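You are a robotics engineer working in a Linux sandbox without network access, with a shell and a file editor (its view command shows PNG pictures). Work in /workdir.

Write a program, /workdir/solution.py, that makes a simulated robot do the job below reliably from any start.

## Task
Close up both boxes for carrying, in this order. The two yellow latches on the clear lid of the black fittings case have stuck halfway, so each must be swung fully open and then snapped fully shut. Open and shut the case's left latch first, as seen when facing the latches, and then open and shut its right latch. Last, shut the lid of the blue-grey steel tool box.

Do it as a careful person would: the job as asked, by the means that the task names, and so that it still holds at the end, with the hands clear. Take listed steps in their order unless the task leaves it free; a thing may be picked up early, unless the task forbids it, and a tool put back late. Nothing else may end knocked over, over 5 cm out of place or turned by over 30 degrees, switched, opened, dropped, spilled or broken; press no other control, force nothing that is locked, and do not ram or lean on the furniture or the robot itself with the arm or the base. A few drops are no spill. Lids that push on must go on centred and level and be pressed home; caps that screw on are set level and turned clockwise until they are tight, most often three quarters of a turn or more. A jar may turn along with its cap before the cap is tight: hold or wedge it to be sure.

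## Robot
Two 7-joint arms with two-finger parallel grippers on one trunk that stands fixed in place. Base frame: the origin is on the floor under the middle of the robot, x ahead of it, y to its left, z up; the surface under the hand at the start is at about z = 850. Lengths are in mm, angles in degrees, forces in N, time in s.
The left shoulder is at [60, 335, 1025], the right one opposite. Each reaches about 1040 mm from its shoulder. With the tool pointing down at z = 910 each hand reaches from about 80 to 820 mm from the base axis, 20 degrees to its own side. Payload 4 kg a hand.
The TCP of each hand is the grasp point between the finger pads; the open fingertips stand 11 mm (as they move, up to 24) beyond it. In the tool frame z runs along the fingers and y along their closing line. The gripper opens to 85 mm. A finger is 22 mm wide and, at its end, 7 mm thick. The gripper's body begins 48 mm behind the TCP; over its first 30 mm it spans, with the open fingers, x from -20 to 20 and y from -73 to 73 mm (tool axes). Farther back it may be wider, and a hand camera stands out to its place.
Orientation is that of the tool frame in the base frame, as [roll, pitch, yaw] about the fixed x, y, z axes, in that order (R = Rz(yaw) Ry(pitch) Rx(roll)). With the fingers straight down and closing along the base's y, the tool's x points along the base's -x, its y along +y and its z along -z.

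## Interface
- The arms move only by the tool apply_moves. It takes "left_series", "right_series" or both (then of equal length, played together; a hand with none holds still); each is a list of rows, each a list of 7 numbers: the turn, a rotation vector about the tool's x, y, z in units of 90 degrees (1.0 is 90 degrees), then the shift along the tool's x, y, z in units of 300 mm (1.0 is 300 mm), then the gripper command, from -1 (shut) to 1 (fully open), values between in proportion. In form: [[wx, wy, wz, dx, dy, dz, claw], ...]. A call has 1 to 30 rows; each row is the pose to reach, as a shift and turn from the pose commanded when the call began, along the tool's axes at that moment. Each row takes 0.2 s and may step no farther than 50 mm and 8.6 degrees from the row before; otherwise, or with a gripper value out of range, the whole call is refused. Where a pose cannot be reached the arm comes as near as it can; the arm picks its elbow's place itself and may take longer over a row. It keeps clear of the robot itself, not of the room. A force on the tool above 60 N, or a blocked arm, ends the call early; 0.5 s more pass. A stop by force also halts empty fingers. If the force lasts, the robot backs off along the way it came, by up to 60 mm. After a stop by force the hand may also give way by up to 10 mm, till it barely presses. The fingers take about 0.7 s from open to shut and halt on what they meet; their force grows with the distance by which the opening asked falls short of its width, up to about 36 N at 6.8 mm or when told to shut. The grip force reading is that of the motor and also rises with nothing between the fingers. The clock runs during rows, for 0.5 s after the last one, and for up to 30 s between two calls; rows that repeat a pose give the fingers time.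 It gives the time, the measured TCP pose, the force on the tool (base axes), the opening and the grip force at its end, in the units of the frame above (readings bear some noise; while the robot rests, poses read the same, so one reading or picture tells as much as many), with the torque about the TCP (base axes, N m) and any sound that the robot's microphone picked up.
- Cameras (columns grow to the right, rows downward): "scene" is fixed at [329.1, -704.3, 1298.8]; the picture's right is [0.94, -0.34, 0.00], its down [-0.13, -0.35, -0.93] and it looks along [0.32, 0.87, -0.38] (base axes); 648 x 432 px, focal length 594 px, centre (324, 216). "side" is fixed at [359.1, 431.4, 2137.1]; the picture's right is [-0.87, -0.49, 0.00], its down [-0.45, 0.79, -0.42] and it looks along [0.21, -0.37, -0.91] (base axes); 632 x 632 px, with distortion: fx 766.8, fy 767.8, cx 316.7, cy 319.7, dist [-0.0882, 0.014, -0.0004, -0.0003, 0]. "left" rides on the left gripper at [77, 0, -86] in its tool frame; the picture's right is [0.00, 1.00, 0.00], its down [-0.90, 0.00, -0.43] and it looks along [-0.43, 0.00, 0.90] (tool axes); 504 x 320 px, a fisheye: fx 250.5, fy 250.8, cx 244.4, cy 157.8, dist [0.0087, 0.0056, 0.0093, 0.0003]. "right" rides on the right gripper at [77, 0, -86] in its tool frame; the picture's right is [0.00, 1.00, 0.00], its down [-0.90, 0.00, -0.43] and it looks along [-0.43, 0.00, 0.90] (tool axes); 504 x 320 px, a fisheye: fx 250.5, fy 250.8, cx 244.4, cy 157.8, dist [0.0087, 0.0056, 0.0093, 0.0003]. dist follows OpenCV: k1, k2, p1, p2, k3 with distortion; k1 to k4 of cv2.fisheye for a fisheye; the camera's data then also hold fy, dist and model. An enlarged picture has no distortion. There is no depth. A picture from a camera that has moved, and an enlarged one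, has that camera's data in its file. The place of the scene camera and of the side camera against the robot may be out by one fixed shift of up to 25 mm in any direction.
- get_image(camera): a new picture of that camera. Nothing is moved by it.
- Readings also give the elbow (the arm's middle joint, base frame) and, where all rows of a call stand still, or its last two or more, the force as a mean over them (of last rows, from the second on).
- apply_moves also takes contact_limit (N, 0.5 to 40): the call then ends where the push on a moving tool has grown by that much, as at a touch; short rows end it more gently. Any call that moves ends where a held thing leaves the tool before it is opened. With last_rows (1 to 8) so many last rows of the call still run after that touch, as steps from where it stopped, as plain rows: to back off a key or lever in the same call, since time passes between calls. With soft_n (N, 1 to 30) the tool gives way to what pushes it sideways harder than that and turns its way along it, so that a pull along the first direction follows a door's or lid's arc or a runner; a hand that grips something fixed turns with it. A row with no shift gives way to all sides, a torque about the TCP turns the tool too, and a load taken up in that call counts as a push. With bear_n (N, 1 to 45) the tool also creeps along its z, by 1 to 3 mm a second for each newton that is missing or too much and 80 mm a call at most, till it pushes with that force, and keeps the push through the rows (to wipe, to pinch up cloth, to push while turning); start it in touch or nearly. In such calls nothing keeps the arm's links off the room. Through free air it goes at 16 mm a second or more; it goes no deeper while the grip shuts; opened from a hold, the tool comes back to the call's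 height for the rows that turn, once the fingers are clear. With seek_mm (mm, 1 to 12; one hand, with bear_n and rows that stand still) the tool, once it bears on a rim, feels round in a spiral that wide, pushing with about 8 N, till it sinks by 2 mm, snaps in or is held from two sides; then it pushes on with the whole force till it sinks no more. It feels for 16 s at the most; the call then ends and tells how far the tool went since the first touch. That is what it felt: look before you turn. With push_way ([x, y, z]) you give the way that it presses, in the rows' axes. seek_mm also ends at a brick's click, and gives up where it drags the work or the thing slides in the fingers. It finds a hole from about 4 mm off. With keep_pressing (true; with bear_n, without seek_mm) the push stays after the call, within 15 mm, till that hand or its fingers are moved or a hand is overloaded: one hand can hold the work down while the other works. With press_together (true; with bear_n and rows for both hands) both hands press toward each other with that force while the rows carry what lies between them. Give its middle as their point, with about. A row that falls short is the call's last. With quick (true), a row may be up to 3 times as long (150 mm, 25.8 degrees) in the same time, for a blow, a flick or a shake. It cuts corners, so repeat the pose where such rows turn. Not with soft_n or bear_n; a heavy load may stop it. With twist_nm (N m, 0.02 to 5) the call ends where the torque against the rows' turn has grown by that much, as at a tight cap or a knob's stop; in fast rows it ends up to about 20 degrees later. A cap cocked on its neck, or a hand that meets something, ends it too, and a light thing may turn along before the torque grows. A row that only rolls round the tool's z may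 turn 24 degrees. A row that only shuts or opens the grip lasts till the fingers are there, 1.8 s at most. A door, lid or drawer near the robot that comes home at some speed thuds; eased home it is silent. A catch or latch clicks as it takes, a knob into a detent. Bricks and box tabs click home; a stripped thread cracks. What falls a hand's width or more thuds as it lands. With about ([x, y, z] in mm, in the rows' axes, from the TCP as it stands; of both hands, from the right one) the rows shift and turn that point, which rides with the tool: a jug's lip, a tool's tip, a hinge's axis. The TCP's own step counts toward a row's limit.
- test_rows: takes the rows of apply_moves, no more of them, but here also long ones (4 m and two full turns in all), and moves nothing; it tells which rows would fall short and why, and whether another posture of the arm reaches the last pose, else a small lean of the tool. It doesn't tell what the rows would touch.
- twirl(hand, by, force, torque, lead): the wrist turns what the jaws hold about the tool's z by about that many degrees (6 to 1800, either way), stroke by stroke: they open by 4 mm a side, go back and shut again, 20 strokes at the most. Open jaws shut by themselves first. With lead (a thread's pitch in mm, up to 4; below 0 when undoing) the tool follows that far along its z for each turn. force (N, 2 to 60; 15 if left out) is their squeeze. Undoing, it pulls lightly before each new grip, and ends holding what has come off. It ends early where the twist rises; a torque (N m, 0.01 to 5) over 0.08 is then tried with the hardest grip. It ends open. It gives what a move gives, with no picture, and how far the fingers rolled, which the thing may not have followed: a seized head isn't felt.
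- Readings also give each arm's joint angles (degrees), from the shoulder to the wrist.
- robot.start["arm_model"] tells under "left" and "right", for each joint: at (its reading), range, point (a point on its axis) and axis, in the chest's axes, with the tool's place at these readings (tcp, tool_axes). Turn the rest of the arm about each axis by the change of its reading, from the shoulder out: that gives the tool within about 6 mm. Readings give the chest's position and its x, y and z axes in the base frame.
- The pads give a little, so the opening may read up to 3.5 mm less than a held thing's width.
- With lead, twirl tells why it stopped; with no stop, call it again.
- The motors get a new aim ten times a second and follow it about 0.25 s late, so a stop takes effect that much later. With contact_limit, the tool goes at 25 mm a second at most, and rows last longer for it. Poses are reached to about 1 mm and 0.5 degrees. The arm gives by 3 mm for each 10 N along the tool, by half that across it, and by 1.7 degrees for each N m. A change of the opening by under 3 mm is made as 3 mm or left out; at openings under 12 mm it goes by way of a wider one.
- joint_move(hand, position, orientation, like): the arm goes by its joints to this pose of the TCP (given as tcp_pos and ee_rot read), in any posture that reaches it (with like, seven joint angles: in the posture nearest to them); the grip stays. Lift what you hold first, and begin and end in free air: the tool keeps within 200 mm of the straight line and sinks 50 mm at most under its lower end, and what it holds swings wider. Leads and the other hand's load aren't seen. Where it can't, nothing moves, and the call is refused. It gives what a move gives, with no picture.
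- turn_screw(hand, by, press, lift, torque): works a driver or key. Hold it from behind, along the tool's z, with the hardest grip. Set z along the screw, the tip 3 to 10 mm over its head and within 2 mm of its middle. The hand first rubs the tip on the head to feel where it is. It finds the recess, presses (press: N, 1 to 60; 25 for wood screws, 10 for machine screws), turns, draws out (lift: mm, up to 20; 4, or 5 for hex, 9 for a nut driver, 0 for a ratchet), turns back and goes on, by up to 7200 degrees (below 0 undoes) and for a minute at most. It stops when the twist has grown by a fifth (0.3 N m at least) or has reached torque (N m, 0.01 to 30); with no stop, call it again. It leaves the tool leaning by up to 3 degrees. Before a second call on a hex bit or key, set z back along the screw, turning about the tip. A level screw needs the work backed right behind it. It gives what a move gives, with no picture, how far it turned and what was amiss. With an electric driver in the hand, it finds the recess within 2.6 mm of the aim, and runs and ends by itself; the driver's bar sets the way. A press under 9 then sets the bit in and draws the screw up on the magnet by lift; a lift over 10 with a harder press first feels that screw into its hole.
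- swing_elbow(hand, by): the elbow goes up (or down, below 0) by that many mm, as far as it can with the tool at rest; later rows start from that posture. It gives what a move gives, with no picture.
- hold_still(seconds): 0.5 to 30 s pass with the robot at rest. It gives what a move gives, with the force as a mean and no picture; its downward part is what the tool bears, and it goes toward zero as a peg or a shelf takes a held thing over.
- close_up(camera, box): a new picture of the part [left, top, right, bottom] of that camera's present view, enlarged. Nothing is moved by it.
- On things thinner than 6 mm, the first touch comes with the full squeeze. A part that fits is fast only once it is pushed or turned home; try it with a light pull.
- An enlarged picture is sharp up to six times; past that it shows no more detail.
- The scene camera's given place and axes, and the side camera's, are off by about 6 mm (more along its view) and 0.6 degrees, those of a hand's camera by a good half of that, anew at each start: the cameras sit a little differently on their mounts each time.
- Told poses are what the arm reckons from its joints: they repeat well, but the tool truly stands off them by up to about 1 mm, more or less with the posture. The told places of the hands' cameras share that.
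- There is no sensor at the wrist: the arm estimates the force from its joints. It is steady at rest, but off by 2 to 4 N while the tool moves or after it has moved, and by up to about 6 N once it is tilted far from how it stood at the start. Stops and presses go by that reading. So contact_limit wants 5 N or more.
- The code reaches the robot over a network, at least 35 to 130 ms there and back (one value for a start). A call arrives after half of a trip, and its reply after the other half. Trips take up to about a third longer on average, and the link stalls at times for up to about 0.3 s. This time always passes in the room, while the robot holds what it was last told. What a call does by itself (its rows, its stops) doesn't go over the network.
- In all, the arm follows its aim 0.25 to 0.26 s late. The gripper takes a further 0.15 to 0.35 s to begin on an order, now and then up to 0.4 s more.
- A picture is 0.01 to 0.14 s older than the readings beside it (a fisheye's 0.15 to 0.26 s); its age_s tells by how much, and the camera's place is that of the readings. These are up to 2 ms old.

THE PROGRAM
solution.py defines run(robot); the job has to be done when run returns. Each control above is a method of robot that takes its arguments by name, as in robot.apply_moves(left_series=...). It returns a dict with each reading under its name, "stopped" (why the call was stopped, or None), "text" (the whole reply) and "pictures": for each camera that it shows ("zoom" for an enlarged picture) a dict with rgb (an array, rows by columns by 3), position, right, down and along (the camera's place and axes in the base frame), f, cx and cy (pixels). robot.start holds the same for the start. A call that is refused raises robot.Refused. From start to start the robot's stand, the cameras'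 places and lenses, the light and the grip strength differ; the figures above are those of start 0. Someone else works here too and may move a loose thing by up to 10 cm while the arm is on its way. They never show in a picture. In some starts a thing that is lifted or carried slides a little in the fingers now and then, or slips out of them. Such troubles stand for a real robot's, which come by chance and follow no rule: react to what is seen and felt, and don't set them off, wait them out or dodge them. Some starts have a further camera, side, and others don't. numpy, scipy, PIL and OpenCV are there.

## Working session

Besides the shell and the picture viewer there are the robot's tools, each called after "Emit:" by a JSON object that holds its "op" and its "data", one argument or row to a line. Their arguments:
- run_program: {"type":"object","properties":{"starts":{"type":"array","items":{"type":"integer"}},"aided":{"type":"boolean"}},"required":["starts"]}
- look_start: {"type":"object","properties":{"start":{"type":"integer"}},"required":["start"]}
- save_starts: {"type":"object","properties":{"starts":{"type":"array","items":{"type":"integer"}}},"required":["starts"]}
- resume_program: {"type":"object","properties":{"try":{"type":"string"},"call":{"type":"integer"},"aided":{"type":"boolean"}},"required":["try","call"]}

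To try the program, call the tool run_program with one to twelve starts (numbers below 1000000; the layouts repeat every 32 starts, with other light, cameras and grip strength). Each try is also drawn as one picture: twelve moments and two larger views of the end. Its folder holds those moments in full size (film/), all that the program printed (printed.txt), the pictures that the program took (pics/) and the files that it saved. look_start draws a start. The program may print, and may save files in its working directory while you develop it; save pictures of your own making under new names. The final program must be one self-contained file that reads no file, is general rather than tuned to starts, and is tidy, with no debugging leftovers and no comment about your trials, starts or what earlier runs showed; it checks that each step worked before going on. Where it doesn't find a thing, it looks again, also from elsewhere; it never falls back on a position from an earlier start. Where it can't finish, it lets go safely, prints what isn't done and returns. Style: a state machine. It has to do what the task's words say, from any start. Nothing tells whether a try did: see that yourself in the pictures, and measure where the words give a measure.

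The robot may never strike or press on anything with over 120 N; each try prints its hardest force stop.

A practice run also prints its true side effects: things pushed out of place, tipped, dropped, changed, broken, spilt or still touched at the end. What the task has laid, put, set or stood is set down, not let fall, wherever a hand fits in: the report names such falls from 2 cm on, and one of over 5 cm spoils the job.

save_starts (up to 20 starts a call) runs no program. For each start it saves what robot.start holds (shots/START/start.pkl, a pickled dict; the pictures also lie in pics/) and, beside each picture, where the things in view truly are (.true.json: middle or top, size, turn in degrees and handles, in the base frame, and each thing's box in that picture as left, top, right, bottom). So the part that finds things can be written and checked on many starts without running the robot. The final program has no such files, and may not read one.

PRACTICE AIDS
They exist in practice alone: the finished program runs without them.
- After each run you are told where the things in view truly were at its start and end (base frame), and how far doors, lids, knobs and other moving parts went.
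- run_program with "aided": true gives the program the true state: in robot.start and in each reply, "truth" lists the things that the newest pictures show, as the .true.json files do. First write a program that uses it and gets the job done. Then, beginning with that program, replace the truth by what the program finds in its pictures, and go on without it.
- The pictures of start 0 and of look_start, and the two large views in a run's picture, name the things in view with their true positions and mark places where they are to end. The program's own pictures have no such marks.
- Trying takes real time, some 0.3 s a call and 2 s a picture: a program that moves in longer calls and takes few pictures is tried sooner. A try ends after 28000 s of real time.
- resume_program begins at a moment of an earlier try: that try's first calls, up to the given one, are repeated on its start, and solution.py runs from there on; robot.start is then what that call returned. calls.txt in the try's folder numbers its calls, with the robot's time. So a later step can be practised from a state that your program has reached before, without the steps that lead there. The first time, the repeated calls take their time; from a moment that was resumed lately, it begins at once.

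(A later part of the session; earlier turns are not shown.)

```bash
cd /workdir; cat dev/hook.py; cat dev/fake.py; ls runs
```

```text
# ======== practice wrapper ========
import pickle as _pk, time as _time
np.set_printoptions(precision=1, suppress=True, linewidth=200)
_S={'truth':{}, 'n':0, 't':0}
class _Spy:
    def __init__(s,r): s._r=r; s.start=r.start; s.Refused=r.Refused
    def __getattr__(s,k):
        f=getattr(s._r,k)
        def g(**kw):
            o=f(**kw); _S['t']=o.get('t',_S['t'])
            if o.get('pictures'):
                for t in o.get('truth',[]): _S['truth'][t['name']]=t
            if o.get('stopped') or o.get('heard'): print('   [%s %s] %s | %s'%(k,o.get('t'),(o.get('stopped') or '')[:110],o.get('heard')))
            return o
        return g
def _save(kind,**kw):
    _S['n']+=1; _pk.dump(dict(kw,truth=dict(_S['truth'])),open('D%02d_%s.pkl'%(_S['n'],kind),'wb'))
def _v(v): return dict(v.__dict__)
def _terr(o):
    c=[t for t in _S['truth'].values() if 'pivot' in t and ('latch' in t['name'] or 'lid' in t['name'])]
    if not c: return ''
    t=min(c,key=lambda t:np.linalg.norm(t['pivot']-o.hinge)); return 'ERR %s true %.1f'%(o.hinge-t['pivot'],t['now'])
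def _wrap_fit(name):
    f=globals()[name]
    def g(hand,views,rough):
        _save(name,views=[_v(v) for v in views],rough=dict(rough.__dict__),hand=hand.name); t0=_time.process_time()
        o=f(hand,views,rough); print('  ',name,hand.name,len(views),o.hinge,'hd %.1f ang %.1f'%(o.heading,o.angle),_terr(o),'mount',hand.mount[:3],'rough off',rough.hinge-o.hinge,'cpu %.0f'%(_time.process_time()-t0)); return o
    globals()[name]=g
_wrap_fit('fit_latch'); _wrap_fit('fit_tool_box')
def _wrap_there(name):
    f=globals()[name]
    def g(view,o):
        _save(name,views=[_v(view)],obj=dict(o.__dict__)); return f(view,o)
    globals()[name]=g
_wrap_there('latch_is_there')
_flp=find_latch_pair
def find_latch_pair(view):
    _save('pair',views=[_v(view)]); return _flp(view)
_ftb=find_tool_box
def find_tool_box(hand,view):
    _save('findbox',views=[_v(view)]); return _ftb(hand,view)
_push=Hand.push; _J=[]
def _p(self,poses,**kw):
    q0=self.reading('joint angles'); t0=self.target
    o=_push(self,poses,**kw); F=self.reading('force'); q1=self.reading('joint angles')
    _J.append((self.name,_S['t'],q0,t0,list(poses),o,q1,self.pose))
    e=self.arm.ease(q1)
    if e<0: print('     uneasy',self.name,'t%.0f'%_S['t'],q1.round(),'elbow',self.reading('elbow').round(),'%.0f'%e)
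    if _VERB and (gap(self.pose,self.target)[0]>2.5 or (self.opening==0 and self.width>1)): print('     push',self.name[0],'t%.0f'%_S['t'],self.pose[0],'off',self.pose[0]-self.target[0],'F',F,'w',self.width)
    return o
Hand.push=_p; _VERB=True
_tp=Hand.take_posture
def _t(self,pose,j): print('     posture',self.name,pose[0],self.reading('joint angles').round(),j.round()); return _tp(self,pose,j)
Hand.take_posture=_t
for _n in 'clear_hands find_case go_to_latch measure_latch open_latch shut_latch find_box measure_box lower_lid'.split():
    def _mk(n,f):
        def g(self): print(n,self.part,'t',_S['t']); return f(self)
        return g
    setattr(Job,_n,_mk(_n,getattr(Job,_n)))
def run(robot):
    j=Job(_Spy(robot)); j.run(); _pk.dump(_J,open('joints.pkl','wb'))
    if 'truth' in robot.start and _TEE:
        x0=[t for t in robot.start['truth'] if 'right case latch' in t['name']][0]['pivot']
        h=j.work_with('left'); h.travel((np.array([x0[0]+270,x0[1]+300,1000]),aim(-20,35)))
        print('TEES',[(t['name'][:8],t['centre'][2],t['tilt']) for t in robot.get_image(camera='left')['truth'] if 'tee' in t['name'] and t['centre'][2]>875])
_TEE=False
"""Kinematic dry run of the whole job: posture changes, failures and clearances."""
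import sys,json,glob,pickle,io,contextlib; sys.path.insert(0,'dev')
import main
from main import *
from multiprocessing import Pool
np.set_printoptions(precision=0,suppress=True,linewidth=200)
LAY=[(650,2),(650,-48),(550,-48),(600,-98),(600,-48)]
class Refused(Exception): pass
def body(arm,q):
    tool,pts,_=arm.forward(q); at,ax=tool
    seg=lambda a,b,r,n:[(a+(b-a)*t,r) for t in np.linspace(0,1,n)]
    S=seg(pts[1],pts[3],55,8)+seg(pts[3],pts[5],55,8)+seg(pts[5],at-ax[:,2]*120,50,5)
    S+=[(at+ax@np.array(p),r) for p,r in (((0,45,-65),28),((0,-45,-65),28),((0,0,-80),40),((77,0,-100),30),((0,0,10),14))]
    return np.array([s[0] for s in S]),np.array([s[1] for s in S])
def boxdist(P,lo,hi): return np.linalg.norm(np.maximum(np.maximum(lo-P,P-hi),0),axis=1)
class Fake:
    Refused=Refused
    def __init__(s,start,lay,shift=(0,0),shiftb=(0,0)):
        s.start=start; s.arms={n:Arm(start,n) for n in('left','right')}; s.q={n:np.array(start[n+'_joint angles']) for n in s.arms}
        s.cmd={n:s.arms[n].forward(s.q[n])[0] for n in s.arms}; s.w={n:85. for n in s.arms}; s.state=''; s.t=0
        L=np.array([*lay,925.]); s.box=ToolBox(L+[127+shiftb[0],329+shiftb[1],-8],1.7,105.); L=L+[*shift,0]
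        s.lat={'left':Latch(L,-10.3,40.),'right':Latch(L+[-2,-299,0],9.7,40.)}
        s.min={}; s.jm=[]; s.start=dict(start,**s.read()); s.L0=np.array([*lay,925.])
    def read(s,**k):
        o=dict(stopped=None,heard='',**k)
        for n in s.arms:
            p=s.arms[n].forward(s.q[n])[0]
            o.update({n+'_tcp_pos':p[0],n+'_ee_rot':Rotation.from_matrix(p[1]).as_euler('xyz',degrees=True),n+'_force':np.zeros(3),n+'_width':s.w[n],n+'_joint angles':s.q[n]})
        return o
    def note(s,k,v):
        if v<s.min.get(k,(1e9,))[0]: s.min[k]=(round(float(v)),s.state)
    def check(s,n,tag=''):
        P,r=body(s.arms[n],s.q[n]); m='left' if n=='right' else 'right'; Q,r2=body(s.arms[m],s.q[m])
        s.note('arms'+tag,(np.linalg.norm(P[:,None]-Q,axis=2)-r[:,None]-r2).min())
        loc=(P-s.box.hinge)@s.box.axes(s.box.angle).T; d=boxdist(loc,np.array([-160,0,-12]),np.array([160,202,2]))-r
        if s.state.startswith('lower_lid') and not tag and np.linalg.norm(P[-1]-s.box.point(HANDLE,s.box.angle))<80: d=d[:-5]
        if not s.state.endswith('*'): s.note('lid'+tag,d.min())
        s.note('case',(boxdist(P[:-1],s.lat['left'].hinge+[0,-370,-75],s.lat['left'].hinge+[380,75,3])-r[:-1]).min())
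        s.note('ease',s.arms[n].ease(s.q[n]))
    def apply_moves(s,**kw):
        n='left' if 'left_series' in kw else 'right'; at,ax=s.cmd[n]
        for r in kw[n+'_series']:
            assert len(r)==7
            pose=(at+ax@np.array(r[3:6])*300,ax@Rotation.from_rotvec(np.array(r[:3])*np.pi/2).as_matrix())
            d,a=gap(pose,s.cmd[n]); assert d<50 and a<8.6
            q=s.arms[n].solve(s.q[n],pose,25); s.t+=0.2
            if q is None or (q<s.arms[n].range[:,0]).any() or (q>s.arms[n].range[:,1]).any():
                s.cmd[n]=s.arms[n].forward(s.q[n])[0]; print('  fell short',n,pose[0],s.q[n]); return dict(s.read(),stopped='short')
            s.q[n]=q; s.cmd[n]=pose; s.check(n)
            w=(r[6]+1)*42.5
            if w<1 and s.w[n]>20 and len(kw[n+'_series'])==6 and np.abs(np.array(kw[n+'_series'])[:,:6]).max()<1e-6:
                s.w[n]=38. if s.state.startswith('open') else 6.; s.held=True
                if s.state.startswith('lower'): s.state+='*'
            elif w>=1 or not getattr(s,'held',0): s.w[n]=w; s.held=False
        s.t+=0.6
        return dict(s.read(),heard='click' if len(kw[n+'_series'])==1 else '')
    def joint_move(s,hand,position,orientation,like):
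        q0=s.q[hand]; q1=np.array(like); z=1e9
        for t in np.linspace(0,1,30): s.q[hand]=q0+(q1-q0)*t; e=s.min.get('ease'); s.check(hand,'_jm'); s.min['ease']=e or (99,''); z=min(z,s.arms[hand].forward(s.q[hand])[0][0][2])
        s.cmd[hand]=s.arms[hand].forward(q1)[0]; s.jm.append((hand[0],s.state)); s.t+=2; s.note('z_jm',z)
        print('  posture',hand,q0,s.arms[hand].forward(q0)[1][3],'->',q1,s.arms[hand].forward(q1)[1][3],'tcp',s.arms[hand].forward(q0)[0][0],s.cmd[hand][0],'lowest',round(z)); return s.read()
def trial(a):
    i,lay,shift,shiftb=a; start=pickle.load(open(f'shots/{i}/start.pkl','rb')); R=Fake(start,lay,shift,shiftb); buf=io.StringIO()
    class V:
        def corrected(s,m): return s
        def above_fingers(s): return s
    class J(Job):
        def check_latch(s): pass
    for n in [k for k in dir(Job) if k in 'clear_hands find_case go_to_latch measure_latch open_latch shut_latch find_box measure_box lower_lid'.split()]:
        def mk(n):
            def g(s):
                R.state=n+':'+s.part; print(R.state); o=getattr(Job,n)(s)
                if n=='open_latch': R.lat[s.part].angle=80.
                if n=='shut_latch': R.lat[s.part].angle=0.
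                if n=='lower_lid': R.box.angle=0.
                return o
            return g
        setattr(J,n,mk(n))
    Hand.look=lambda s:V(); Hand.look_closely=lambda s,*a:V(); Hand.lean_on=lambda s,p,f:s.push([p],step=2.)
    main.find_latch_pair=lambda v:{k:replace(l,angle=40.) for k,l in R.lat.items()}
    nv=[]
    def fl(h,v,r): nv.append(len(v)); return replace(min(R.lat.values(),key=lambda l:np.linalg.norm(l.hinge-r.hinge)))
    def fb(h,v,r): nv.append(len(v)); return replace(R.box)
    main.fit_latch=fl; main.find_tool_box=lambda h,v:replace(R.box); main.fit_tool_box=fb
    with contextlib.redirect_stdout(buf): j=J(R); j.run()
    log=buf.getvalue(); bad=[l for l in log.splitlines() if ': ' in l or 'short' in l]
    return f'{i:2d} {lay} {shift} {shiftb} t {R.t:.0f} jm {" ".join("%s:%s:%d"%(h,st[:4]+st[st.find(":")+1],a) for (h,st),a in Counter(R.jm).items())} views {"".join(map(str,nv))} '+' '.join(f'{k}={v[0]}({v[1][:4]})' for k,v in sorted(R.min.items()))+''.join('\n      '+b for b in bad[:5]),log
if __name__=='__main__':
    if sys.argv[1]=='one':
        o,log=trial((int(sys.argv[2]),LAY[int(sys.argv[3])],eval(sys.argv[4]) if len(sys.argv)>4 else (0,0),eval(sys.argv[5]) if len(sys.argv)>5 else (0,0))); print(log,o)
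    else:
        rng=np.random.default_rng(0); sh=lambda:tuple(int(x) for x in level(rng.uniform(0,360))[:2]*100)
        jobs=[(i,LAY[i%5],*((sh(),sh()) if sys.argv[1]=='moved' else ((0,0),(0,0)))) for i in range(int(sys.argv[2]))]
        with Pool(2) as p:
            for o,_ in p.imap(trial,jobs): print(o,flush=True)
004_start0
005_start0
006_start0
007_start0
008_start0
009_start0
010_start2
011_start1
011_start3
011_start4
011_start5
011_start6
011_start7
012_start4
013_start4
014_start6
015_start6
016_start4
017_start4
018_start4
019_start4
020_start4
020_start6
020_start7
021_start4
022_start2
022_start9
```

```bash
cd /workdir; for d in runs/02*; do echo "== $d"; grep -n -B4 -A1 "click" $d/printed.txt | cut -c1-200; done | head -150
```

```text
== runs/020_start4
19-     push r t81 [568.4 -42.  919.3] off [-2.2  0.6  6.1] F [-5.5 -2.5 11.5] w 0.0 other [ 7.3 -1.6 17. ] [721.5 -41.8 952.8]
20-     push r t82 [568.5 -42.  919.2] off [-2.8  0.7  7.9] F [-7.5 -2.8 13.2] w 0.0 other [ 7.3 -1.7 16.9] [721.5 -41.8 952.8]
21-     push r t83 [568.6 -41.9 919. ] off [-3.3  0.9  9.6] F [-8.5 -3.4 16.1] w 0.0 other [ 7.4 -1.6 16.8] [721.5 -41.7 952.8]
22-     push r t83 [568.8 -41.9 918.8] off [-3.8  1.1 11.3] F [-10.7  -4.   19.2] w 0.0 other [ 7.7 -1.8 16.7] [721.5 -41.7 952.8]
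23:   [apply_moves 84.1]  | click
24-     push r t84 [569.8 -41.3 916.8] off [-3.4  1.8 11.1] F [-8.1 -3.4 19.4] w 0.0 other [ 7.7 -1.9 16.6] [721.6 -41.7 952.8]
--
43-     push r t179 [ 566.5 -353.2  921.6] off [-0.1 -0.8  2.8] F [-1.6 -0.1  1.4] w 0.0 other [ 6.5  1.3 15.7] [ 718.1 -238.5  950.6]
44-     push r t180 [ 566.7 -353.1  920.2] off [-0.6 -0.8  3.3] F [-3.6 -0.8  3.1] w 0.0 other [ 6.7  1.1 15.7] [ 718.1 -238.5  950.6]
45-     push r t180 [ 566.5 -352.9  919.4] off [-1.4 -0.7  4.3] F [-5.6 -0.5  5.6] w 0.0 other [ 6.9  1.  15.6] [ 718.1 -238.5  950.6]
46-     push r t181 [ 566.8 -352.9  919. ] off [-1.8 -0.8  5.8] F [-7.3 -0.2  9.5] w 0.0 other [ 7.1  0.8 15.4] [ 718.1 -238.5  950.6]
47:   [apply_moves 181.7]  | click
48-     push r t182 [ 568.  -353.2  917. ] off [-1.2 -1.3  5.7] F [-6.3 -0.3  9.3] w 0.0 other [ 7.1  0.9 15.6] [ 718.1 -238.5  950.6]
== runs/020_start6
23-     push r t102 [617.4 -42.1 919.1] off [-2.2  1.5  5.9] F [-5.7 -0.5  7.8] w 0.0 other [ 2.4  2.3 16.7] [771.2 -42.7 952.6]
24-     push r t103 [617.5 -42.2 918.7] off [-2.8  1.5  7.4] F [-8.8 -1.6 10.6] w 0.0 other [ 2.6  2.3 16.7] [771.2 -42.6 952.6]
25-     push r t104 [617.6 -42.2 918.6] off [-3.3  1.6  9.2] F [-10.3  -2.3  13.4] w 0.0 other [ 2.6  2.3 16.8] [771.2 -42.6 952.6]
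26-     push r t104 [617.7 -42.1 918.5] off [-3.9  1.9 11. ] F [-10.8  -2.6  14.6] w 0.0 other [ 2.9  2.1 16.5] [771.3 -42.6 952.6]
27:   [apply_moves 105.2]  | click
28-     push r t105 [619.6 -41.7 916.7] off [-2.6  2.4 11. ] F [-10.2  -2.2  15.6] w 0.0 other [ 3.   2.2 16.7] [771.4 -42.6 952.6]
--
44-     push l t198 [ 764.8 -238.1  948.5] off [ 3.8  0.1 18.3] F [-0.7  6.8 13. ] w 0.0 other [ 2.9 -1.  -1.3] [ 598.3 -356.   975.7]
45-     push l t199 [ 764.5 -237.8  948.3] off [ 4.7 -0.  22.8] F [-0.6  7.1 16. ] w 0.0 other [ 2.9 -0.9 -1.4] [ 598.2 -356.   975.7]
46-     push r t207 [ 617.3 -353.9  918.7] off [-0.6 -0.7  3.6] F [-5.4  0.3  6.4] w 0.0 other [ 0.2  6.5 15.8] [ 764.5 -237.9  948.3]
47-     push r t208 [ 617.5 -353.8  918.4] off [-1.1 -0.7  5.2] F [-6.8  0.5  9.3] w 0.0 other [ 0.3  6.4 15.8] [ 764.5 -237.9  948.3]
48:   [apply_moves 208.5]  | click
49-     push r t208 [ 619.1 -353.8  916.5] off [-0.1 -0.8  5.2] F [-6.5  0.7  8.6] w 0.0 other [ 0.2  6.5 15.9] [ 764.6 -237.9  948.3]
== runs/020_start7
21-     push l t94 [673.7 -40.9 952.8] off [ 7.3 -0.6 18.3] F [ 8.8 -2.4 14.5] w 0.0 other [ 1.7 -1.8 -0.9] [500.2 -39.3 975.4]
22-     push r t102 [518.  -42.  918.5] off [-2.   0.5  3.4] F [-3.6 -2.1  7.7] w 0.0 other [ 9.1 -2.8 14.3] [673.6 -40.9 952.8]
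23-     push r t103 [518.2 -42.  918.2] off [-2.4  0.6  5. ] F [-6.1 -3.1 11. ] w 0.0 other [ 9.4 -2.7 14. ] [673.6 -40.9 952.8]
24-     push r t104 [518.3 -42.  918.1] off [-3.   0.7  6.8] F [-6.9 -3.5 12.8] w 0.0 other [ 9.5 -2.7 14.1] [673.6 -40.9 952.8]
25:   [apply_moves 104.7]  | click
26-     push r t105 [519.8 -41.9 916.2] off [-2.1  0.9  6.8] F [-7.9 -3.9 12.9] w 0.0 other [ 9.2 -2.3 14.2] [673.7 -40.9 952.8]
--
46-     push l t198 [ 669.3 -239.7  950.5] off [ 6.8 -2.2 22.7] F [ 5.5  1.9 15.5] w 0.0 other [ 2.5 -0.4  1.8] [ 498.6 -355.1  975.5]
47-     push r t205 [ 515.9 -352.2  919.2] off [-1.4  0.1  2.3] F [-4.4  0.4  5.4] w 0.0 other [ 5.9  1.5 15.4] [ 669.3 -239.7  950.5]
48-     push r t206 [ 516.2 -352.2  918.9] off [-1.7 -0.   3.8] F [-7.2  0.   9.2] w 0.0 other [ 5.9  1.4 15.2] [ 669.3 -239.7  950.5]
49-     push r t207 [ 516.4 -352.2  918.7] off [-2.2 -0.1  5.5] F [-9.3  0.2 13.7] w 0.0 other [ 6.3  1.1 15.1] [ 669.3 -239.7  950.5]
50:   [apply_moves 207.6]  | click
51-     push r t208 [ 518.1 -351.8  916.9] off [-1.1  0.1  5.6] F [-8.1 -0.7 14.3] w 0.0 other [ 6.5  0.9 14.6] [ 669.4 -239.7  950.5]
== runs/021_start4
== runs/022_start2
20-     push l t104 [673.1 -43.  952.1] off [ 5.  -1.9 16.8] F [ 3.4 -3.2 16.9] w 0.0
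21-     push l t105 [673.1 -43.  952.1] off [ 5.5 -2.2 16.6] F [ 6.5 -4.7 15.2] w 0.0
22-     push r t112 [518.6 -42.6 919.4] off [-1.5  0.4  2.5] F [-5.   1.4  4.7] w 0.0
23-     push r t113 [518.9 -42.7 919.2] off [-1.9  0.5  4.2] F [-6.7  1.3  7. ] w 0.0
24:   [apply_moves 114.0]  | click
25-     push r t114 [520.8 -42.9 917.4] off [-0.6  0.4  4.3] F [-5.7  1.3  6.1] w 0.0
--
51-     push r t237 [ 516.8 -354.2  919.4] off [-2.1 -0.5  2. ] F [-4.5 -0.5  3.3] w 0.0
52-     push r t237 [ 516.9 -354.1  919.3] off [-2.6 -0.5  3.8] F [-6.5 -1.7  7.4] w 0.0
53-     push r t238 [ 517.1 -354.   919.2] off [-3.1 -0.6  5.5] F [-8.9 -2.1 12.6] w 0.0
54-     push r t239 [ 517.4 -354.   918.9] off [-3.4 -0.7  7.1] F [-11.8  -2.7  17.3] w 0.0
55:   [apply_moves 239.9] stopped in row 1 (right hand): the force on the tool passed its limit at 60 N (the readings are from after the | click
56-     push l t244 [ 675.6 -243.5  987.9] off [ 4.3 -0.9 20.8] F [ 0.  -1.6 -3.2] w 0.0
== runs/022_start9
24-     push r t116 [567.  -44.6 918.8] off [-2.4 -0.4  7.5] F [-8.1 -0.2 12.4] w 0.0
25-     push r t116 [567.1 -44.6 918.6] off [-2.9 -0.3  9.2] F [-9.1 -0.6 15.1] w 0.0
26-     push r t117 [567.2 -44.6 918.5] off [-3.5 -0.2 11. ] F [-11.5  -1.3  17.1] w 0.0
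27-     push r t118 [567.3 -44.6 918.3] off [-4.  -0.1 12.7] F [-12.3  -1.8  20. ] w 0.0
28:   [apply_moves 118.8]  | click
29-     push r t119 [568.8 -44.2 916.1] off [-3.2  0.5 12.3] F [-10.5  -1.9  17.9] w 0.0
--
62-     push r t300 [ 566.8 -353.6  918.9] off [-1.   0.3  5.5] F [-6.8  1.3  9.9] w 0.0
63-     push r t300 [ 567.  -353.6  918.7] off [-1.4  0.2  7.2] F [-9.3  1.7 12. ] w 0.0
64-     push r t301 [ 567.1 -353.5  918.6] off [-2.   0.2  9. ] F [-10.8   1.5  15.1] w 0.0
65-     push r t302 [ 567.  -353.5  918.2] off [-2.7  0.  10.5] F [-12.8   0.9  18.4] w 0.0
66:   [apply_moves 302.9]  | click
67-     push r t303 [ 568.6 -353.2  916.3] off [-1.8  0.2 10.5] F [-12.6   0.3  19.3] w 0.0
```

```bash
cd /workdir; OMP_NUM_THREADS=1 timeout 550 python3 dev/fake.py moved 20 2>&1 | cut -c1-330
```

```text
 0 (650, 2) (-65, -75) (-12, 99) t 244 jm r:findl:3 r:openl:4 r:go_tr:5 r:findl:4 l:lowel:5 views 244444343 arms=22(shut) arms_jm=244(go_t) case=41(shut) ease=2(find) lid=29(lowe) lid_jm=74(lowe) z_jm=1187(lowe)
 1 (650, -48) (96, 25) (99, 10) t 256 jm r:findl:4 r:measl:4 r:shutl:4 r:measr:5 l:lowel:5 views 444444343 arms=23(shut) arms_jm=191(shut) case=19(shut) ease=3(meas) lid=29(lowe) lid_jm=74(lowe) z_jm=1187(lowe)
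        fell short right [ 714. -327. 1000.] [ -1.  68. -46.   5.  45. 114.   7.]
 2 (550, -48) (38, -92) (85, -52) t 279 jm r:findl:3 r:openl:4 r:go_tr:5 l:shutr:7 r:findl:4 l:lowel:4 l:measl:15 views 244444343 arms=24(shut) arms_jm=129(shut) case=19(shut) ease=4(find) lid=29(lowe) lid_jm=71(lowe) z_jm=1180(find)
        fell short right [ 373. -249. 1200.] [-53.   6. -75.  80.   6.  95. 159.]
 3 (600, -98) (-78, -62) (-12, -99) t 291 jm l:findl:4 r:findl:4 r:openl:4 r:shutl:4 r:go_tr:4 l:shutr:14 r:findl:4 l:measl:8 l:lowel:6 views 224444343 arms=24(shut) arms_jm=125(shut) case=29(shut) ease=-12(find) lid=29(lowe) lid_jm=74(lowe) z_jm=1187(lowe)
 4 (600, -48) (-96, -27) (91, -39) t 272 jm r:go_tl:3 r:go_tr:5 r:measr:11 r:findl:5 l:lowel:5 views 444444343 arms=22(shut) arms_jm=246(go_t) case=41(shut) ease=-21(find) lid=29(lowe) lid_jm=74(lowe) z_jm=1187(lowe)
 5 (650, 2) (40, -91) (99, 1) t 242 jm r:findl:3 l:shutr:6 l:measl:4 l:lowel:5 views 444444343 arms=23(shut) arms_jm=126(shut) case=19(shut) ease=4(meas) lid=29(lowe) lid_jm=74(lowe) z_jm=1187(lowe)
 6 (650, -48) (62, -78) (97, 20) t 236 jm r:findl:3 r:shutl:6 r:findr:3 r:measr:4 views 424444444 arms=24(shut) arms_jm=347(find) case=41(shut) ease=6(meas) lid=165(shut) lid_jm=426(shut) z_jm=1200(find)
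        fell short right [ 682. -121. 1000.] [ 16.  66. -20.   8.  16. 112. -30.]
      shut latch: it is out of the left arm's reach
      shut latch: it is out of the left arm's reach
      shut latch: it is out of the left arm's reach
      shut latch: it is out of the left arm's reach
 7 (550, -48) (-12, -99) (45, 89) t 254 jm r:findl:3 r:openl:4 r:shutl:4 r:go_tr:4 l:shutr:7 r:findl:4 l:lowel:3 views 224444343 arms=24(shut) arms_jm=138(shut) case=29(shut) ease=-9(find) lid=29(lowe) lid_jm=81(lowe) z_jm=1200(lowe)
 8 (600, -98) (65, -75) (-96, -25) t 256 jm r:openl:4 r:shutl:4 r:measr:11 r:findr:6 views 222444444 arms=24(shut) arms_jm=428(find) case=41(shut) ease=2(meas) lid=89(find) lid_jm=360(open) z_jm=1200(meas)
      shut latch: it is out of the left arm's reach
      shut latch: it is out of the left arm's reach
      shut latch: it is out of the left arm's reach
      shut latch: it is out of the left arm's reach
      Not done: shut the right latch
 9 (600, -48) (-30, 95) (-88, 46) t 342 jm r:findl:3 r:measl:3 r:go_tr:45 r:findr:36 views 444 arms=20(shut) arms_jm=171(go_t) case=41(shut) ease=8(meas) lid=96(find) lid_jm=258(go_t) z_jm=1184(find)
      measure latch: it is out of the right arm's reach
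      measure latch: it is out of the right arm's reach
      measure latch: it is out of the right arm's reach
      measure latch: it is out of the right arm's reach
      measure latch: it is out of the right arm's reach
10 (650, 2) (98, 17) (71, 70) t 259 jm l:findl:3 l:openl:5 r:shutr:6 l:shutr:5 l:lowel:5 views 444444343 arms=84(shut) arms_jm=123(shut) case=19(shut) ease=0(shut) lid=29(lowe) lid_jm=74(lowe) z_jm=1095(shut)
        fell short right [ 716. -285.  980.] [  2.  66. -25.  13.  23. 109.   3.]
        fell short right [ 661. -284. 1130.] [  26.   15.   26.   97.  169.  -28. -174.]
11 (650, -48) (-47, -87) (-60, -79) t 257 jm r:findl:3 r:go_tr:5 l:shutr:6 r:findl:4 l:lowel:4 l:measl:7 views 444444343 arms=24(shut) arms_jm=137(shut) case=29(shut) ease=5(meas) lid=29(lowe) lid_jm=71(lowe) z_jm=1195(find)
12 (550, -48) (-74, -66) (-74, 66) t 296 jm r:findl:3 r:go_tr:5 r:measr:10 l:shutr:6 r:findl:4 l:measl:17 l:lowel:3 views 443444343 arms=23(shut) arms_jm=137(shut) case=41(shut) ease=-21(find) lid=29(lowe) lid_jm=74(lowe) z_jm=1186(find)
13 (600, -98) (99, -1) (99, -12) t 239 jm l:shutr:5 l:measl:4 l:lowel:6 views 444444343 arms=23(shut) arms_jm=126(shut) case=19(shut) ease=4(meas) lid=29(lowe) lid_jm=74(lowe) z_jm=1187(lowe)
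        fell short right [ 669.  -94. 1000.] [ 16.  65. -36.  13.  30. 109. -36.]
14 (600, -48) (-39, -91) (-58, -81) t 287 jm r:findl:3 r:openl:4 r:shutl:4 r:go_tr:7 l:shutr:14 r:findl:4 l:measl:9 l:lowel:6 views 222444343 arms=23(shut) arms_jm=116(shut) case=19(shut) ease=-3(find) lid=29(lowe) lid_jm=74(lowe) z_jm=1026(go_t)
        fell short right [ 479. -168. 1061.] [  66.   -3.   47.  131.  159.   -7. -153.]
        fell short right [ 477. -169. 1060.] [  66.   -3.   47.  131.  159.   -7. -153.]
15 (650, 2) (-37, -92) (-76, 64) t 245 jm r:openr:4 l:shutr:6 r:findl:4 l:findl:3 views 444444343 arms=23(shut) arms_jm=136(shut) case=29(shut) ease=4(meas) lid=29(lowe) lid_jm=112(shut) z_jm=1200(find)
16 (650, -48) (66, 75) (-17, -98) t 273 jm r:findl:4 r:go_tl:3 r:openl:3 r:openr:7 l:lowel:6 l:measl:10 views 444444343 arms=22(shut) arms_jm=188(open) case=29(shut) ease=0(open) lid=6(shut) lid_jm=74(lowe) z_jm=1095(open)
        fell short right [ 629. -277. 1130.] [  38.   11.   37.  103.  168.  -26. -175.]
17 (550, -48) (-98, -15) (-36, 92) t 478 jm r:findl:3 r:go_tr:70 r:findr:85 views 444 arms=22(shut) arms_jm=254(go_t) case=41(shut) ease=1(clea) lid=104(shut) lid_jm=405(find) z_jm=1200(find)
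      measure latch: it is out of the right arm's reach
      measure latch: it is out of the right arm's reach
      measure latch: it is out of the right arm's reach
      measure latch: it is out of the right arm's reach
      measure latch: it is out of the right arm's reach
18 (600, -98) (-99, 8) (76, -63) t 303 jm r:go_tr:5 r:measr:11 l:shutr:5 r:findl:5 l:measl:14 l:lowel:6 views 444444343 arms=22(shut) arms_jm=145(shut) case=41(shut) ease=-21(find) lid=29(lowe) lid_jm=74(lowe) z_jm=1187(lowe)
19 (600, -48) (91, -40) (-62, 77) t 237 jm l:shutr:5 l:measl:8 views 444444343 arms=23(shut) arms_jm=126(shut) case=19(shut) ease=6(open) lid=29(lowe) lid_jm=103(shut) z_jm=1200(shut)
```

```bash
cd /workdir; ls runs/022_start2; grep -n "239\.\|240\.\|241\." runs/022_start2/calls.txt | cut -c1-400; sed -n 44,62p runs/022_start2/printed.txt | cut -c1-220
```

```text
D01_pair.pkl
D02_fit_latch.pkl
D03_latch_is_there.pkl
D04_fit_latch.pkl
D05_latch_is_there.pkl
D06_fit_latch.pkl
D07_pair.pkl
D08_fit_latch.pkl
D09_latch_is_there.pkl
D10_fit_latch.pkl
D11_latch_is_there.pkl
D12_fit_latch.pkl
D13_findbox.pkl
D14_fit_tool_box.pkl
D15_findbox.pkl
D16_fit_tool_box.pkl
D17_fit_tool_box.pkl
D18_fit_tool_box.pkl
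calls.txt
film
film.png
joints.pkl
pics
printed.txt
solution.py
117:117 239.0 s apply_moves
118:118 239.9 s apply_moves
119:119 241.5 s apply_moves
   fit_latch right 4 [ 549.6 -348.3  925.5] hd 9.9 ang 79.4 ERR [ 1.6 -0.3  0.5] true 80.0 mount [-0.3 -4.9  6.6] rough off [-0.6  0.2 -0.6] cpu 5
shut_latch right t 208.7
     push l t226 [ 671.9 -242.9  952.3] off [-0.6 -0.9  2.9] F [ 0.4 -0.6  0.7] w 0.0
     push l t227 [ 671.8 -242.8  952.2] off [ 1.1 -1.1  7.8] F [ 0.1 -0.7  4.8] w 0.0
     push l t228 [ 671.6 -242.7  952. ] off [ 2.8 -1.2 12.6] F [ 1.7 -0.2  8.6] w 0.0
     push l t228 [ 671.4 -242.5  951.9] off [ 4.1 -1.4 17.5] F [ 2.9 -0.8 12.6] w 0.0
     push l t229 [ 671.3 -242.6  952.1] off [ 5.1 -1.8 21.5] F [ 6.3 -0.5 14.4] w 0.0
     push r t237 [ 516.8 -354.2  919.4] off [-2.1 -0.5  2. ] F [-4.5 -0.5  3.3] w 0.0
     push r t237 [ 516.9 -354.1  919.3] off [-2.6 -0.5  3.8] F [-6.5 -1.7  7.4] w 0.0
     push r t238 [ 517.1 -354.   919.2] off [-3.1 -0.6  5.5] F [-8.9 -2.1 12.6] w 0.0
     push r t239 [ 517.4 -354.   918.9] off [-3.4 -0.7  7.1] F [-11.8  -2.7  17.3] w 0.0
   [apply_moves 239.9] stopped in row 1 (right hand): the force on the tool passed its limit at 60 N (the readings are from after the | click
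     push l t244 [ 675.6 -243.5  987.9] off [ 4.3 -0.9 20.8] F [ 0.  -1.6 -3.2] w 0.0
     push l t245 [ 656.3 -225.9 1219.4] off [-3.   5.4 19.4] F [ 0.7 -3.3 -2.5] w 0.0
measure_latch right t 250.1
   fit_latch right 4 [ 549.4 -348.3  924.6] hd 9.9 ang 0.2 ERR [ 1.4 -0.3 -0.4] true -0.0 mount [-0.2 -4.7  6.5] rough off [ 0.2 -0.   0.9] cpu 10
find_box lid t 258.3
     uneasy right t271 [157.  32. 155. 130.  29.  18. -59.] elbow [-138. -226. 1382.] -8
     posture right [ 444.9 -391.8 1330. ] [157.  32. 155. 130.  29.  18. -59.] [-70. -18. -19.  88. -50.  80.  63.]
```

```bash
cd /workdir; OMP_NUM_THREADS=1 python3 dev/fake.py one 9 4 "(-30,95)" "(-88,46)" 2>&1 | cut -c1-230 | sed -n 1,45p
```

```text
clear_hands:left
find_case:left
  posture right [-42.  12. -71.  76.  12. 100. 153.] [ 115. -393. 1437.] -> [-42.   0. -71.  70.  12. 100. 153.] [  49. -333. 1445.] tcp [ 388. -247. 1184.] [ 377. -211. 1254.] lowest 1184
  posture right [-42.   0. -71.  70.  12. 100. 153.] [  49. -333. 1445.] -> [ 63.   0.  27.  70.  33.  59. -44.] [  67. -330. 1445.] tcp [ 377. -211. 1254.] [ 566. -131. 1396.] lowest 1254
  posture right [ 63.   0.  27.  70.  33.  59. -44.] [  67. -330. 1445.] -> [ 63. -13.  27. 101.  33.  59. -44.] [  24. -415. 1435.] tcp [ 566. -131. 1396.] [ 470. -220. 1200.] lowest 1200
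go_to_latch:left
measure_latch:left
  posture right [ 72.  12.  17.  82.  34.  59. -81.] [  93. -248. 1436.] -> [ 72.   0.  17.  70.  34.  59. -81.] [  66. -330. 1445.] tcp [ 486.   42. 1200.] [ 483.   14. 1402.] lowest 1200
  posture right [ 72.   0.  17.  70.  34.  59. -81.] [  66. -330. 1445.] -> [  23.    0.  -63.   70.   79.   81. -116.] [  58. -340. 1445.] tcp [ 483.   14. 1402.] [ 375.    2. 1514.] lowest 1402
  posture right [  23.    0.  -63.   70.   79.   81. -116.] [  58. -340. 1445.] -> [  23.   22.  -63.   90.   79.   81. -116.] [ 205. -279. 1416.] tcp [ 375.    2. 1514.] [ 473.   45. 1200.] lowest 1200
open_latch:left
measure_latch:left
shut_latch:left
measure_latch:left
go_to_latch:right
  posture right [  49.   30.  -31.   58.   60.   94. -114.] [ 203. -176. 1389.] -> [  49.    0.  -31.   70.   60.   94. -114.] [  63. -337. 1445.] tcp [ 489.   70. 1200.] [ 377.  -60. 1400.] lowest 1200
  posture right [  49.    0.  -31.   70.   60.   94. -114.] [  63. -337. 1445.] -> [  19.    0.  -32.   70.   73.   56. -114.] [  59. -337. 1445.] tcp [ 377.  -60. 1400.] [ 550. -113. 1541.] lowest 1400
  posture right [  19.    0.  -32.   70.   73.   56. -114.] [  59. -337. 1445.] -> [ -10.    0.  -32.   70.   86.   18. -114.] [  56. -336. 1445.] tcp [ 550. -113. 1541.] [ 622. -205. 1647.] lowest 1541
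  posture right [ -10.    0.  -32.   70.   86.   18. -114.] [  56. -336. 1445.] -> [ -40.    0.  -33.   70.   99.  -20. -114.] [  53. -333. 1445.] tcp [ 622. -205. 1647.] [ 637. -295. 1637.] lowest 1637
  posture right [ -40.    0.  -33.   70.   99.  -20. -114.] [  53. -333. 1445.] -> [ -70.    0.  -34.   70.  112.  -57. -114.] [  53. -329. 1445.] tcp [ 637. -295. 1637.] [ 591. -414. 1516.] lowest 1516
  posture right [ -70.    0.  -34.   70.  112.  -57. -114.] [  53. -329. 1445.] -> [ -70.  -34.  -34.  119.  112.  -57. -114.] [ -28. -110. 1373.] tcp [ 591. -414. 1516.] [ 470. -268. 1200.] lowest 1200
measure_latch:right
measure latch: it is out of the right arm's reach
clear_hands:right
find_case:right
  posture right [ -64.  -34.  -28.  117.  121.  -60. -120.] [ -49. -120. 1373.] -> [ -64.    0.  -28.   70.  121.  -60. -120.] [  53. -330. 1445.] tcp [ 442. -273. 1200.] [ 587. -423. 1474.] lowest 1200
  posture right [ -64.    0.  -28.   70.  121.  -60. -120.] [  53. -330. 1445.] -> [ -32.    0.  -15.   70.   99.  -30. -101.] [  56. -334. 1445.] tcp [ 587. -423. 1474.] [ 633. -349. 1620.] lowest 1474
  posture right [ -32.    0.  -15.   70.   99.  -30. -101.] [  56. -334. 1445.] -> [ -0.   0.  -1.  70.  77.  -0. -82.] [  60. -335. 1445.] tcp [ 633. -349. 1620.] [ 646. -322. 1659.] lowest 1620
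  posture right [ -0.   0.  -1.  70.  77.  -0. -82.] [  60. -335. 1445.] -> [ 32.   0.  13.  70.  55.  29. -63.] [  64. -334. 1445.] tcp [ 646. -322. 1659.] [ 650. -262. 1562.] lowest 1562
  posture right [ 32.   0.  13.  70.  55.  29. -63.] [  64. -334. 1445.] -> [ 63.   0.  27.  70.  33.  59. -44.] [  67. -330. 1445.] tcp [ 650. -262. 1562.] [ 566. -131. 1396.] lowest 1396
  posture right [ 63.   0.  27.  70.  33.  59. -44.] [  67. -330. 1445.] -> [ 63. -13.  27. 101.  33.  59. -44.] [  24. -415. 1435.] tcp [ 566. -131. 1396.] [ 470. -220. 1200.] lowest 1200
go_to_latch:right
measure_latch:right
measure latch: it is out of the right arm's reach
clear_hands:right
find_case:right
go_to_latch:right
  posture right [ 55.  -7.   2.  98.  34.  66. -60.] [  36. -374. 1442.] -> [ 55.   0.   2.  70.  34.  66. -60.] [  65. -333. 1445.] tcp [ 420. -120. 1200.] [ 485.  -34. 1375.] lowest 1200
  posture right [ 55.   0.   2.  70.  34.  66. -60.] [  65. -333. 1445.] -> [ 24.   0.  -7.  70.  54.  35. -74.] [  61. -335. 1445.] tcp [ 485.  -34. 1375.] [ 622. -165. 1539.] lowest 1375
  posture right [ 24.   0.  -7.  70.  54.  35. -74.] [  61. -335. 1445.] -> [ -7.   0. -16.  70.  73.   4. -87.] [  58. -335. 1445.] tcp [ 622. -165. 1539.] [ 642. -266. 1652.] lowest 1539
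  posture right [ -7.   0. -16.  70.  73.   4. -87.] [  58. -335. 1445.] -> [ -39.    0.  -25.   70.   93.  -26. -101.] [  54. -333. 1445.] tcp [ 642. -266. 1652.] [ 631. -326. 1641.] lowest 1641
  posture right [ -39.    0.  -25.   70.   93.  -26. -101.] [  54. -333. 1445.] -> [ -70.    0.  -34.   70.  112.  -57. -114.] [  53. -329. 1445.] tcp [ 631. -326. 1641.] [ 591. -414. 1516.] lowest 1516
  posture right [ -70.    0.  -34.   70.  112.  -57. -114.] [  53. -329. 1445.] -> [ -70.  -34.  -34.  119.  112.  -57. -114.] [ -28. -110. 1373.] tcp [ 591. -414. 1516.] [ 470. -268. 1200.] lowest 1200
measure_latch:right
measure latch: it is out of the right arm's reach
```

```bash
cd /workdir; for d in runs/020* runs/022*; do echo "== $d"; sed -n '/^lower_lid/,$p' $d/printed.txt | cut -c1-200 | head -14; done
```

```text
== runs/020_start4
lower_lid lid t 230.0
     posture left [ 634.1  382.2 1200. ] [-42.  26.  -6. 100. -91.  77.  40.]
   [joint_move 238.8]  | thud
lower lid: the fingers missed the handle
clear_hands lid t 257.1
find_box lid t 260.7
     posture left [ 480.  290. 1200.] [-60. -24. -41. 106. -35.  51.  28.]
measure_box lid t 266.4
   truth [727.0, 283.0, 917.0] -0.0 1.1
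     posture left [ 470.  370. 1200.] [-82. -22. -42. 102. -43.  65.  46.]
Both latches were swung open and snapped shut, and the tool box's lid is shut.
     posture left [ 868.  -47. 1200.] [28. 55.  6. 14.  1. 56. -7.]
TEES [('22x18x15', 896.0, 18), ('15x18x15', 897.0, 171), ('18x22x18', 877.0, 42)]
== runs/020_start6
lower_lid lid t 257.3
     posture left [ 684.1  382.2 1200. ] [-54.  35. -33.  91. -83.  61.  36.]
     push l t281 [ 723.6  344.6 1009.3] off [-0.6 -0.1  0.7] F [-2.5  7.2  4.1] w 8.2 other [ 2.5 -0.2  0. ] [ 470.  -370.7 1199.5]
     push l t290 [728.3 185.5 959. ] off [-0.7  0.4 -3.4] F [ 1.5  3.8 -1.8] w 8.2 other [ 1.7 -0.5  0. ] [ 470.3 -370.9 1199.4]
   [apply_moves 296.2]  | thud
     push l t298 [728.3 183.2 956.3] off [-0.8  3.2  7.6] F [-5.7 10.5 10. ] w 8.2 other [ 1.7 -0.8 -0.1] [ 469.8 -370.5 1199.7]
     push l t301 [728.3 183.2 956.3] off [-0.8  3.2  7.6] F [-1.8  5.3  2.2] w 21.4 other [ 1.4 -0.5  0.1] [ 470.1 -370.7 1199.5]
measure_box lid t 302.6
   truth [777.0, 281.0, 917.0] -0.0 1.7
     posture left [ 470.  370. 1200.] [-82. -22. -42. 102. -43.  65.  46.]
Both latches were swung open and snapped shut, and the tool box's lid is shut.
Traceback (most recent call last):
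== runs/020_start7
lower_lid lid t 279.4
     push l t299 [ 623.7  344.9 1009.3] off [-0.5  0.2  0.7] F [ 5.  -2.1 -0.3] w 8.1 other [ 3.5 -0.9 -0.6] [ 470.6 -370.4 1199.7]
     push l t307 [628.5 186.2 962.3] off [-0.5  1.1 -0.1] F [ 2.9 -1.8 -6.4] w 8.1 other [ 3.5 -0.9 -0.6] [ 470.8 -370.3 1199.6]
   [apply_moves 313.9] stopped in row 30 (left hand): the force on the tool changed by as much as was asked; the commanded pose now l | thud
     push l t314 [628.5 183.4 955.6] off [0. 0. 0.] F [ 3.4  0.1 -1.5] w 8.1 other [ 3.3 -1.2 -0.2] [ 470.7 -370.2 1199.7]
measure_box lid t 317.5
   truth [677.0, 281.0, 917.0] -0.0 1.7
Both latches were swung open and snapped shut, and the tool box's lid is shut.
TEES [('22x18x15', 896.0, 18), ('15x18x15', 897.0, 171), ('18x22x18', 877.0, 42)]
== runs/022_start2
lower_lid lid t 304.4
     posture left [ 516.5  377.  1330. ] [ -95.   54. -112.  103.   21.   46.   33.] [-35.  10.  15. 109. -97.  98.  44.]
lower lid: the left arm cannot change its posture (it found no way there; nothing moved)
clear_hands lid t 309.8
find_box lid t 309.8
     posture left [ 397.9  298.7 1330. ] [-111.   56. -136.  103.   19.   45.   36.] [-65. -41. -12. 107. -59.  71.  49.]
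find box: the left arm cannot change its posture (it found no way there; nothing moved)
clear_hands lid t 309.8
find_box lid t 309.8
     posture left [ 445.3   94.3 1330. ] [-111.   56. -136.  103.   19.   45.   36.] [ 58. -10.  -3.  93.  53.  64. -74.]
measure_box lid t 321.3
   fit_tool_box left 3 [676.1 281.5 918.4] hd 1.3 ang 104.9 ERR [-0.9  0.5  1.4] true 105.0 mount [-1.5  0.4 -3.1] rough off [0.8 4.9 0.9] cpu 2
lower_lid lid t 336.7
   fit_tool_box left 4 [675.8 281.9 916.8] hd 1.4 ang 104.8 ERR [-1.2  0.9 -0.2] true 105.0 mount [-1.1  1.1 -2.4] rough off [ 0.3 -0.4  1.5] cpu 3
== runs/022_start9
lower_lid lid t 349.9
     posture left [ 573.7  376.7 1330. ] [-103.   18.  -90.  101.  -34.   45.   69.] [-52.  15. -13. 101. -96.  85.  41.]
lower lid: the left arm cannot change its posture (it found no way there; nothing moved)
clear_hands lid t 355.8
find_box lid t 355.8
     posture right [ 444.9 -391.8 1330. ] [154.  42. 163. 123.   3.  16. -33.] [-70. -17. -19.  88. -50.  80.  63.]
     posture left [ 398.5  298.8 1330. ] [-138.   27. -128.  102.  -32.   44.   67.] [-66. -41. -12. 107. -59.  72.  49.]
find box: the left arm cannot change its posture (it found no way there; nothing moved)
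clear_hands lid t 373.7
find_box lid t 373.7
     posture left [ 445.6   94.1 1330. ] [-138.   27. -128.  102.  -32.   44.   67.] [ 57. -10.  -3.  92.  53.  64. -74.]
measure_box lid t 387.8
   fit_tool_box left 3 [726.9 281.3 918.1] hd 1.6 ang 104.9 ERR [-0.1  0.3  1.1] true 105.0 mount [2.3 0.7 1.7] rough off [0.2 1.7 0.9] cpu 2
lower_lid lid t 401.0
```

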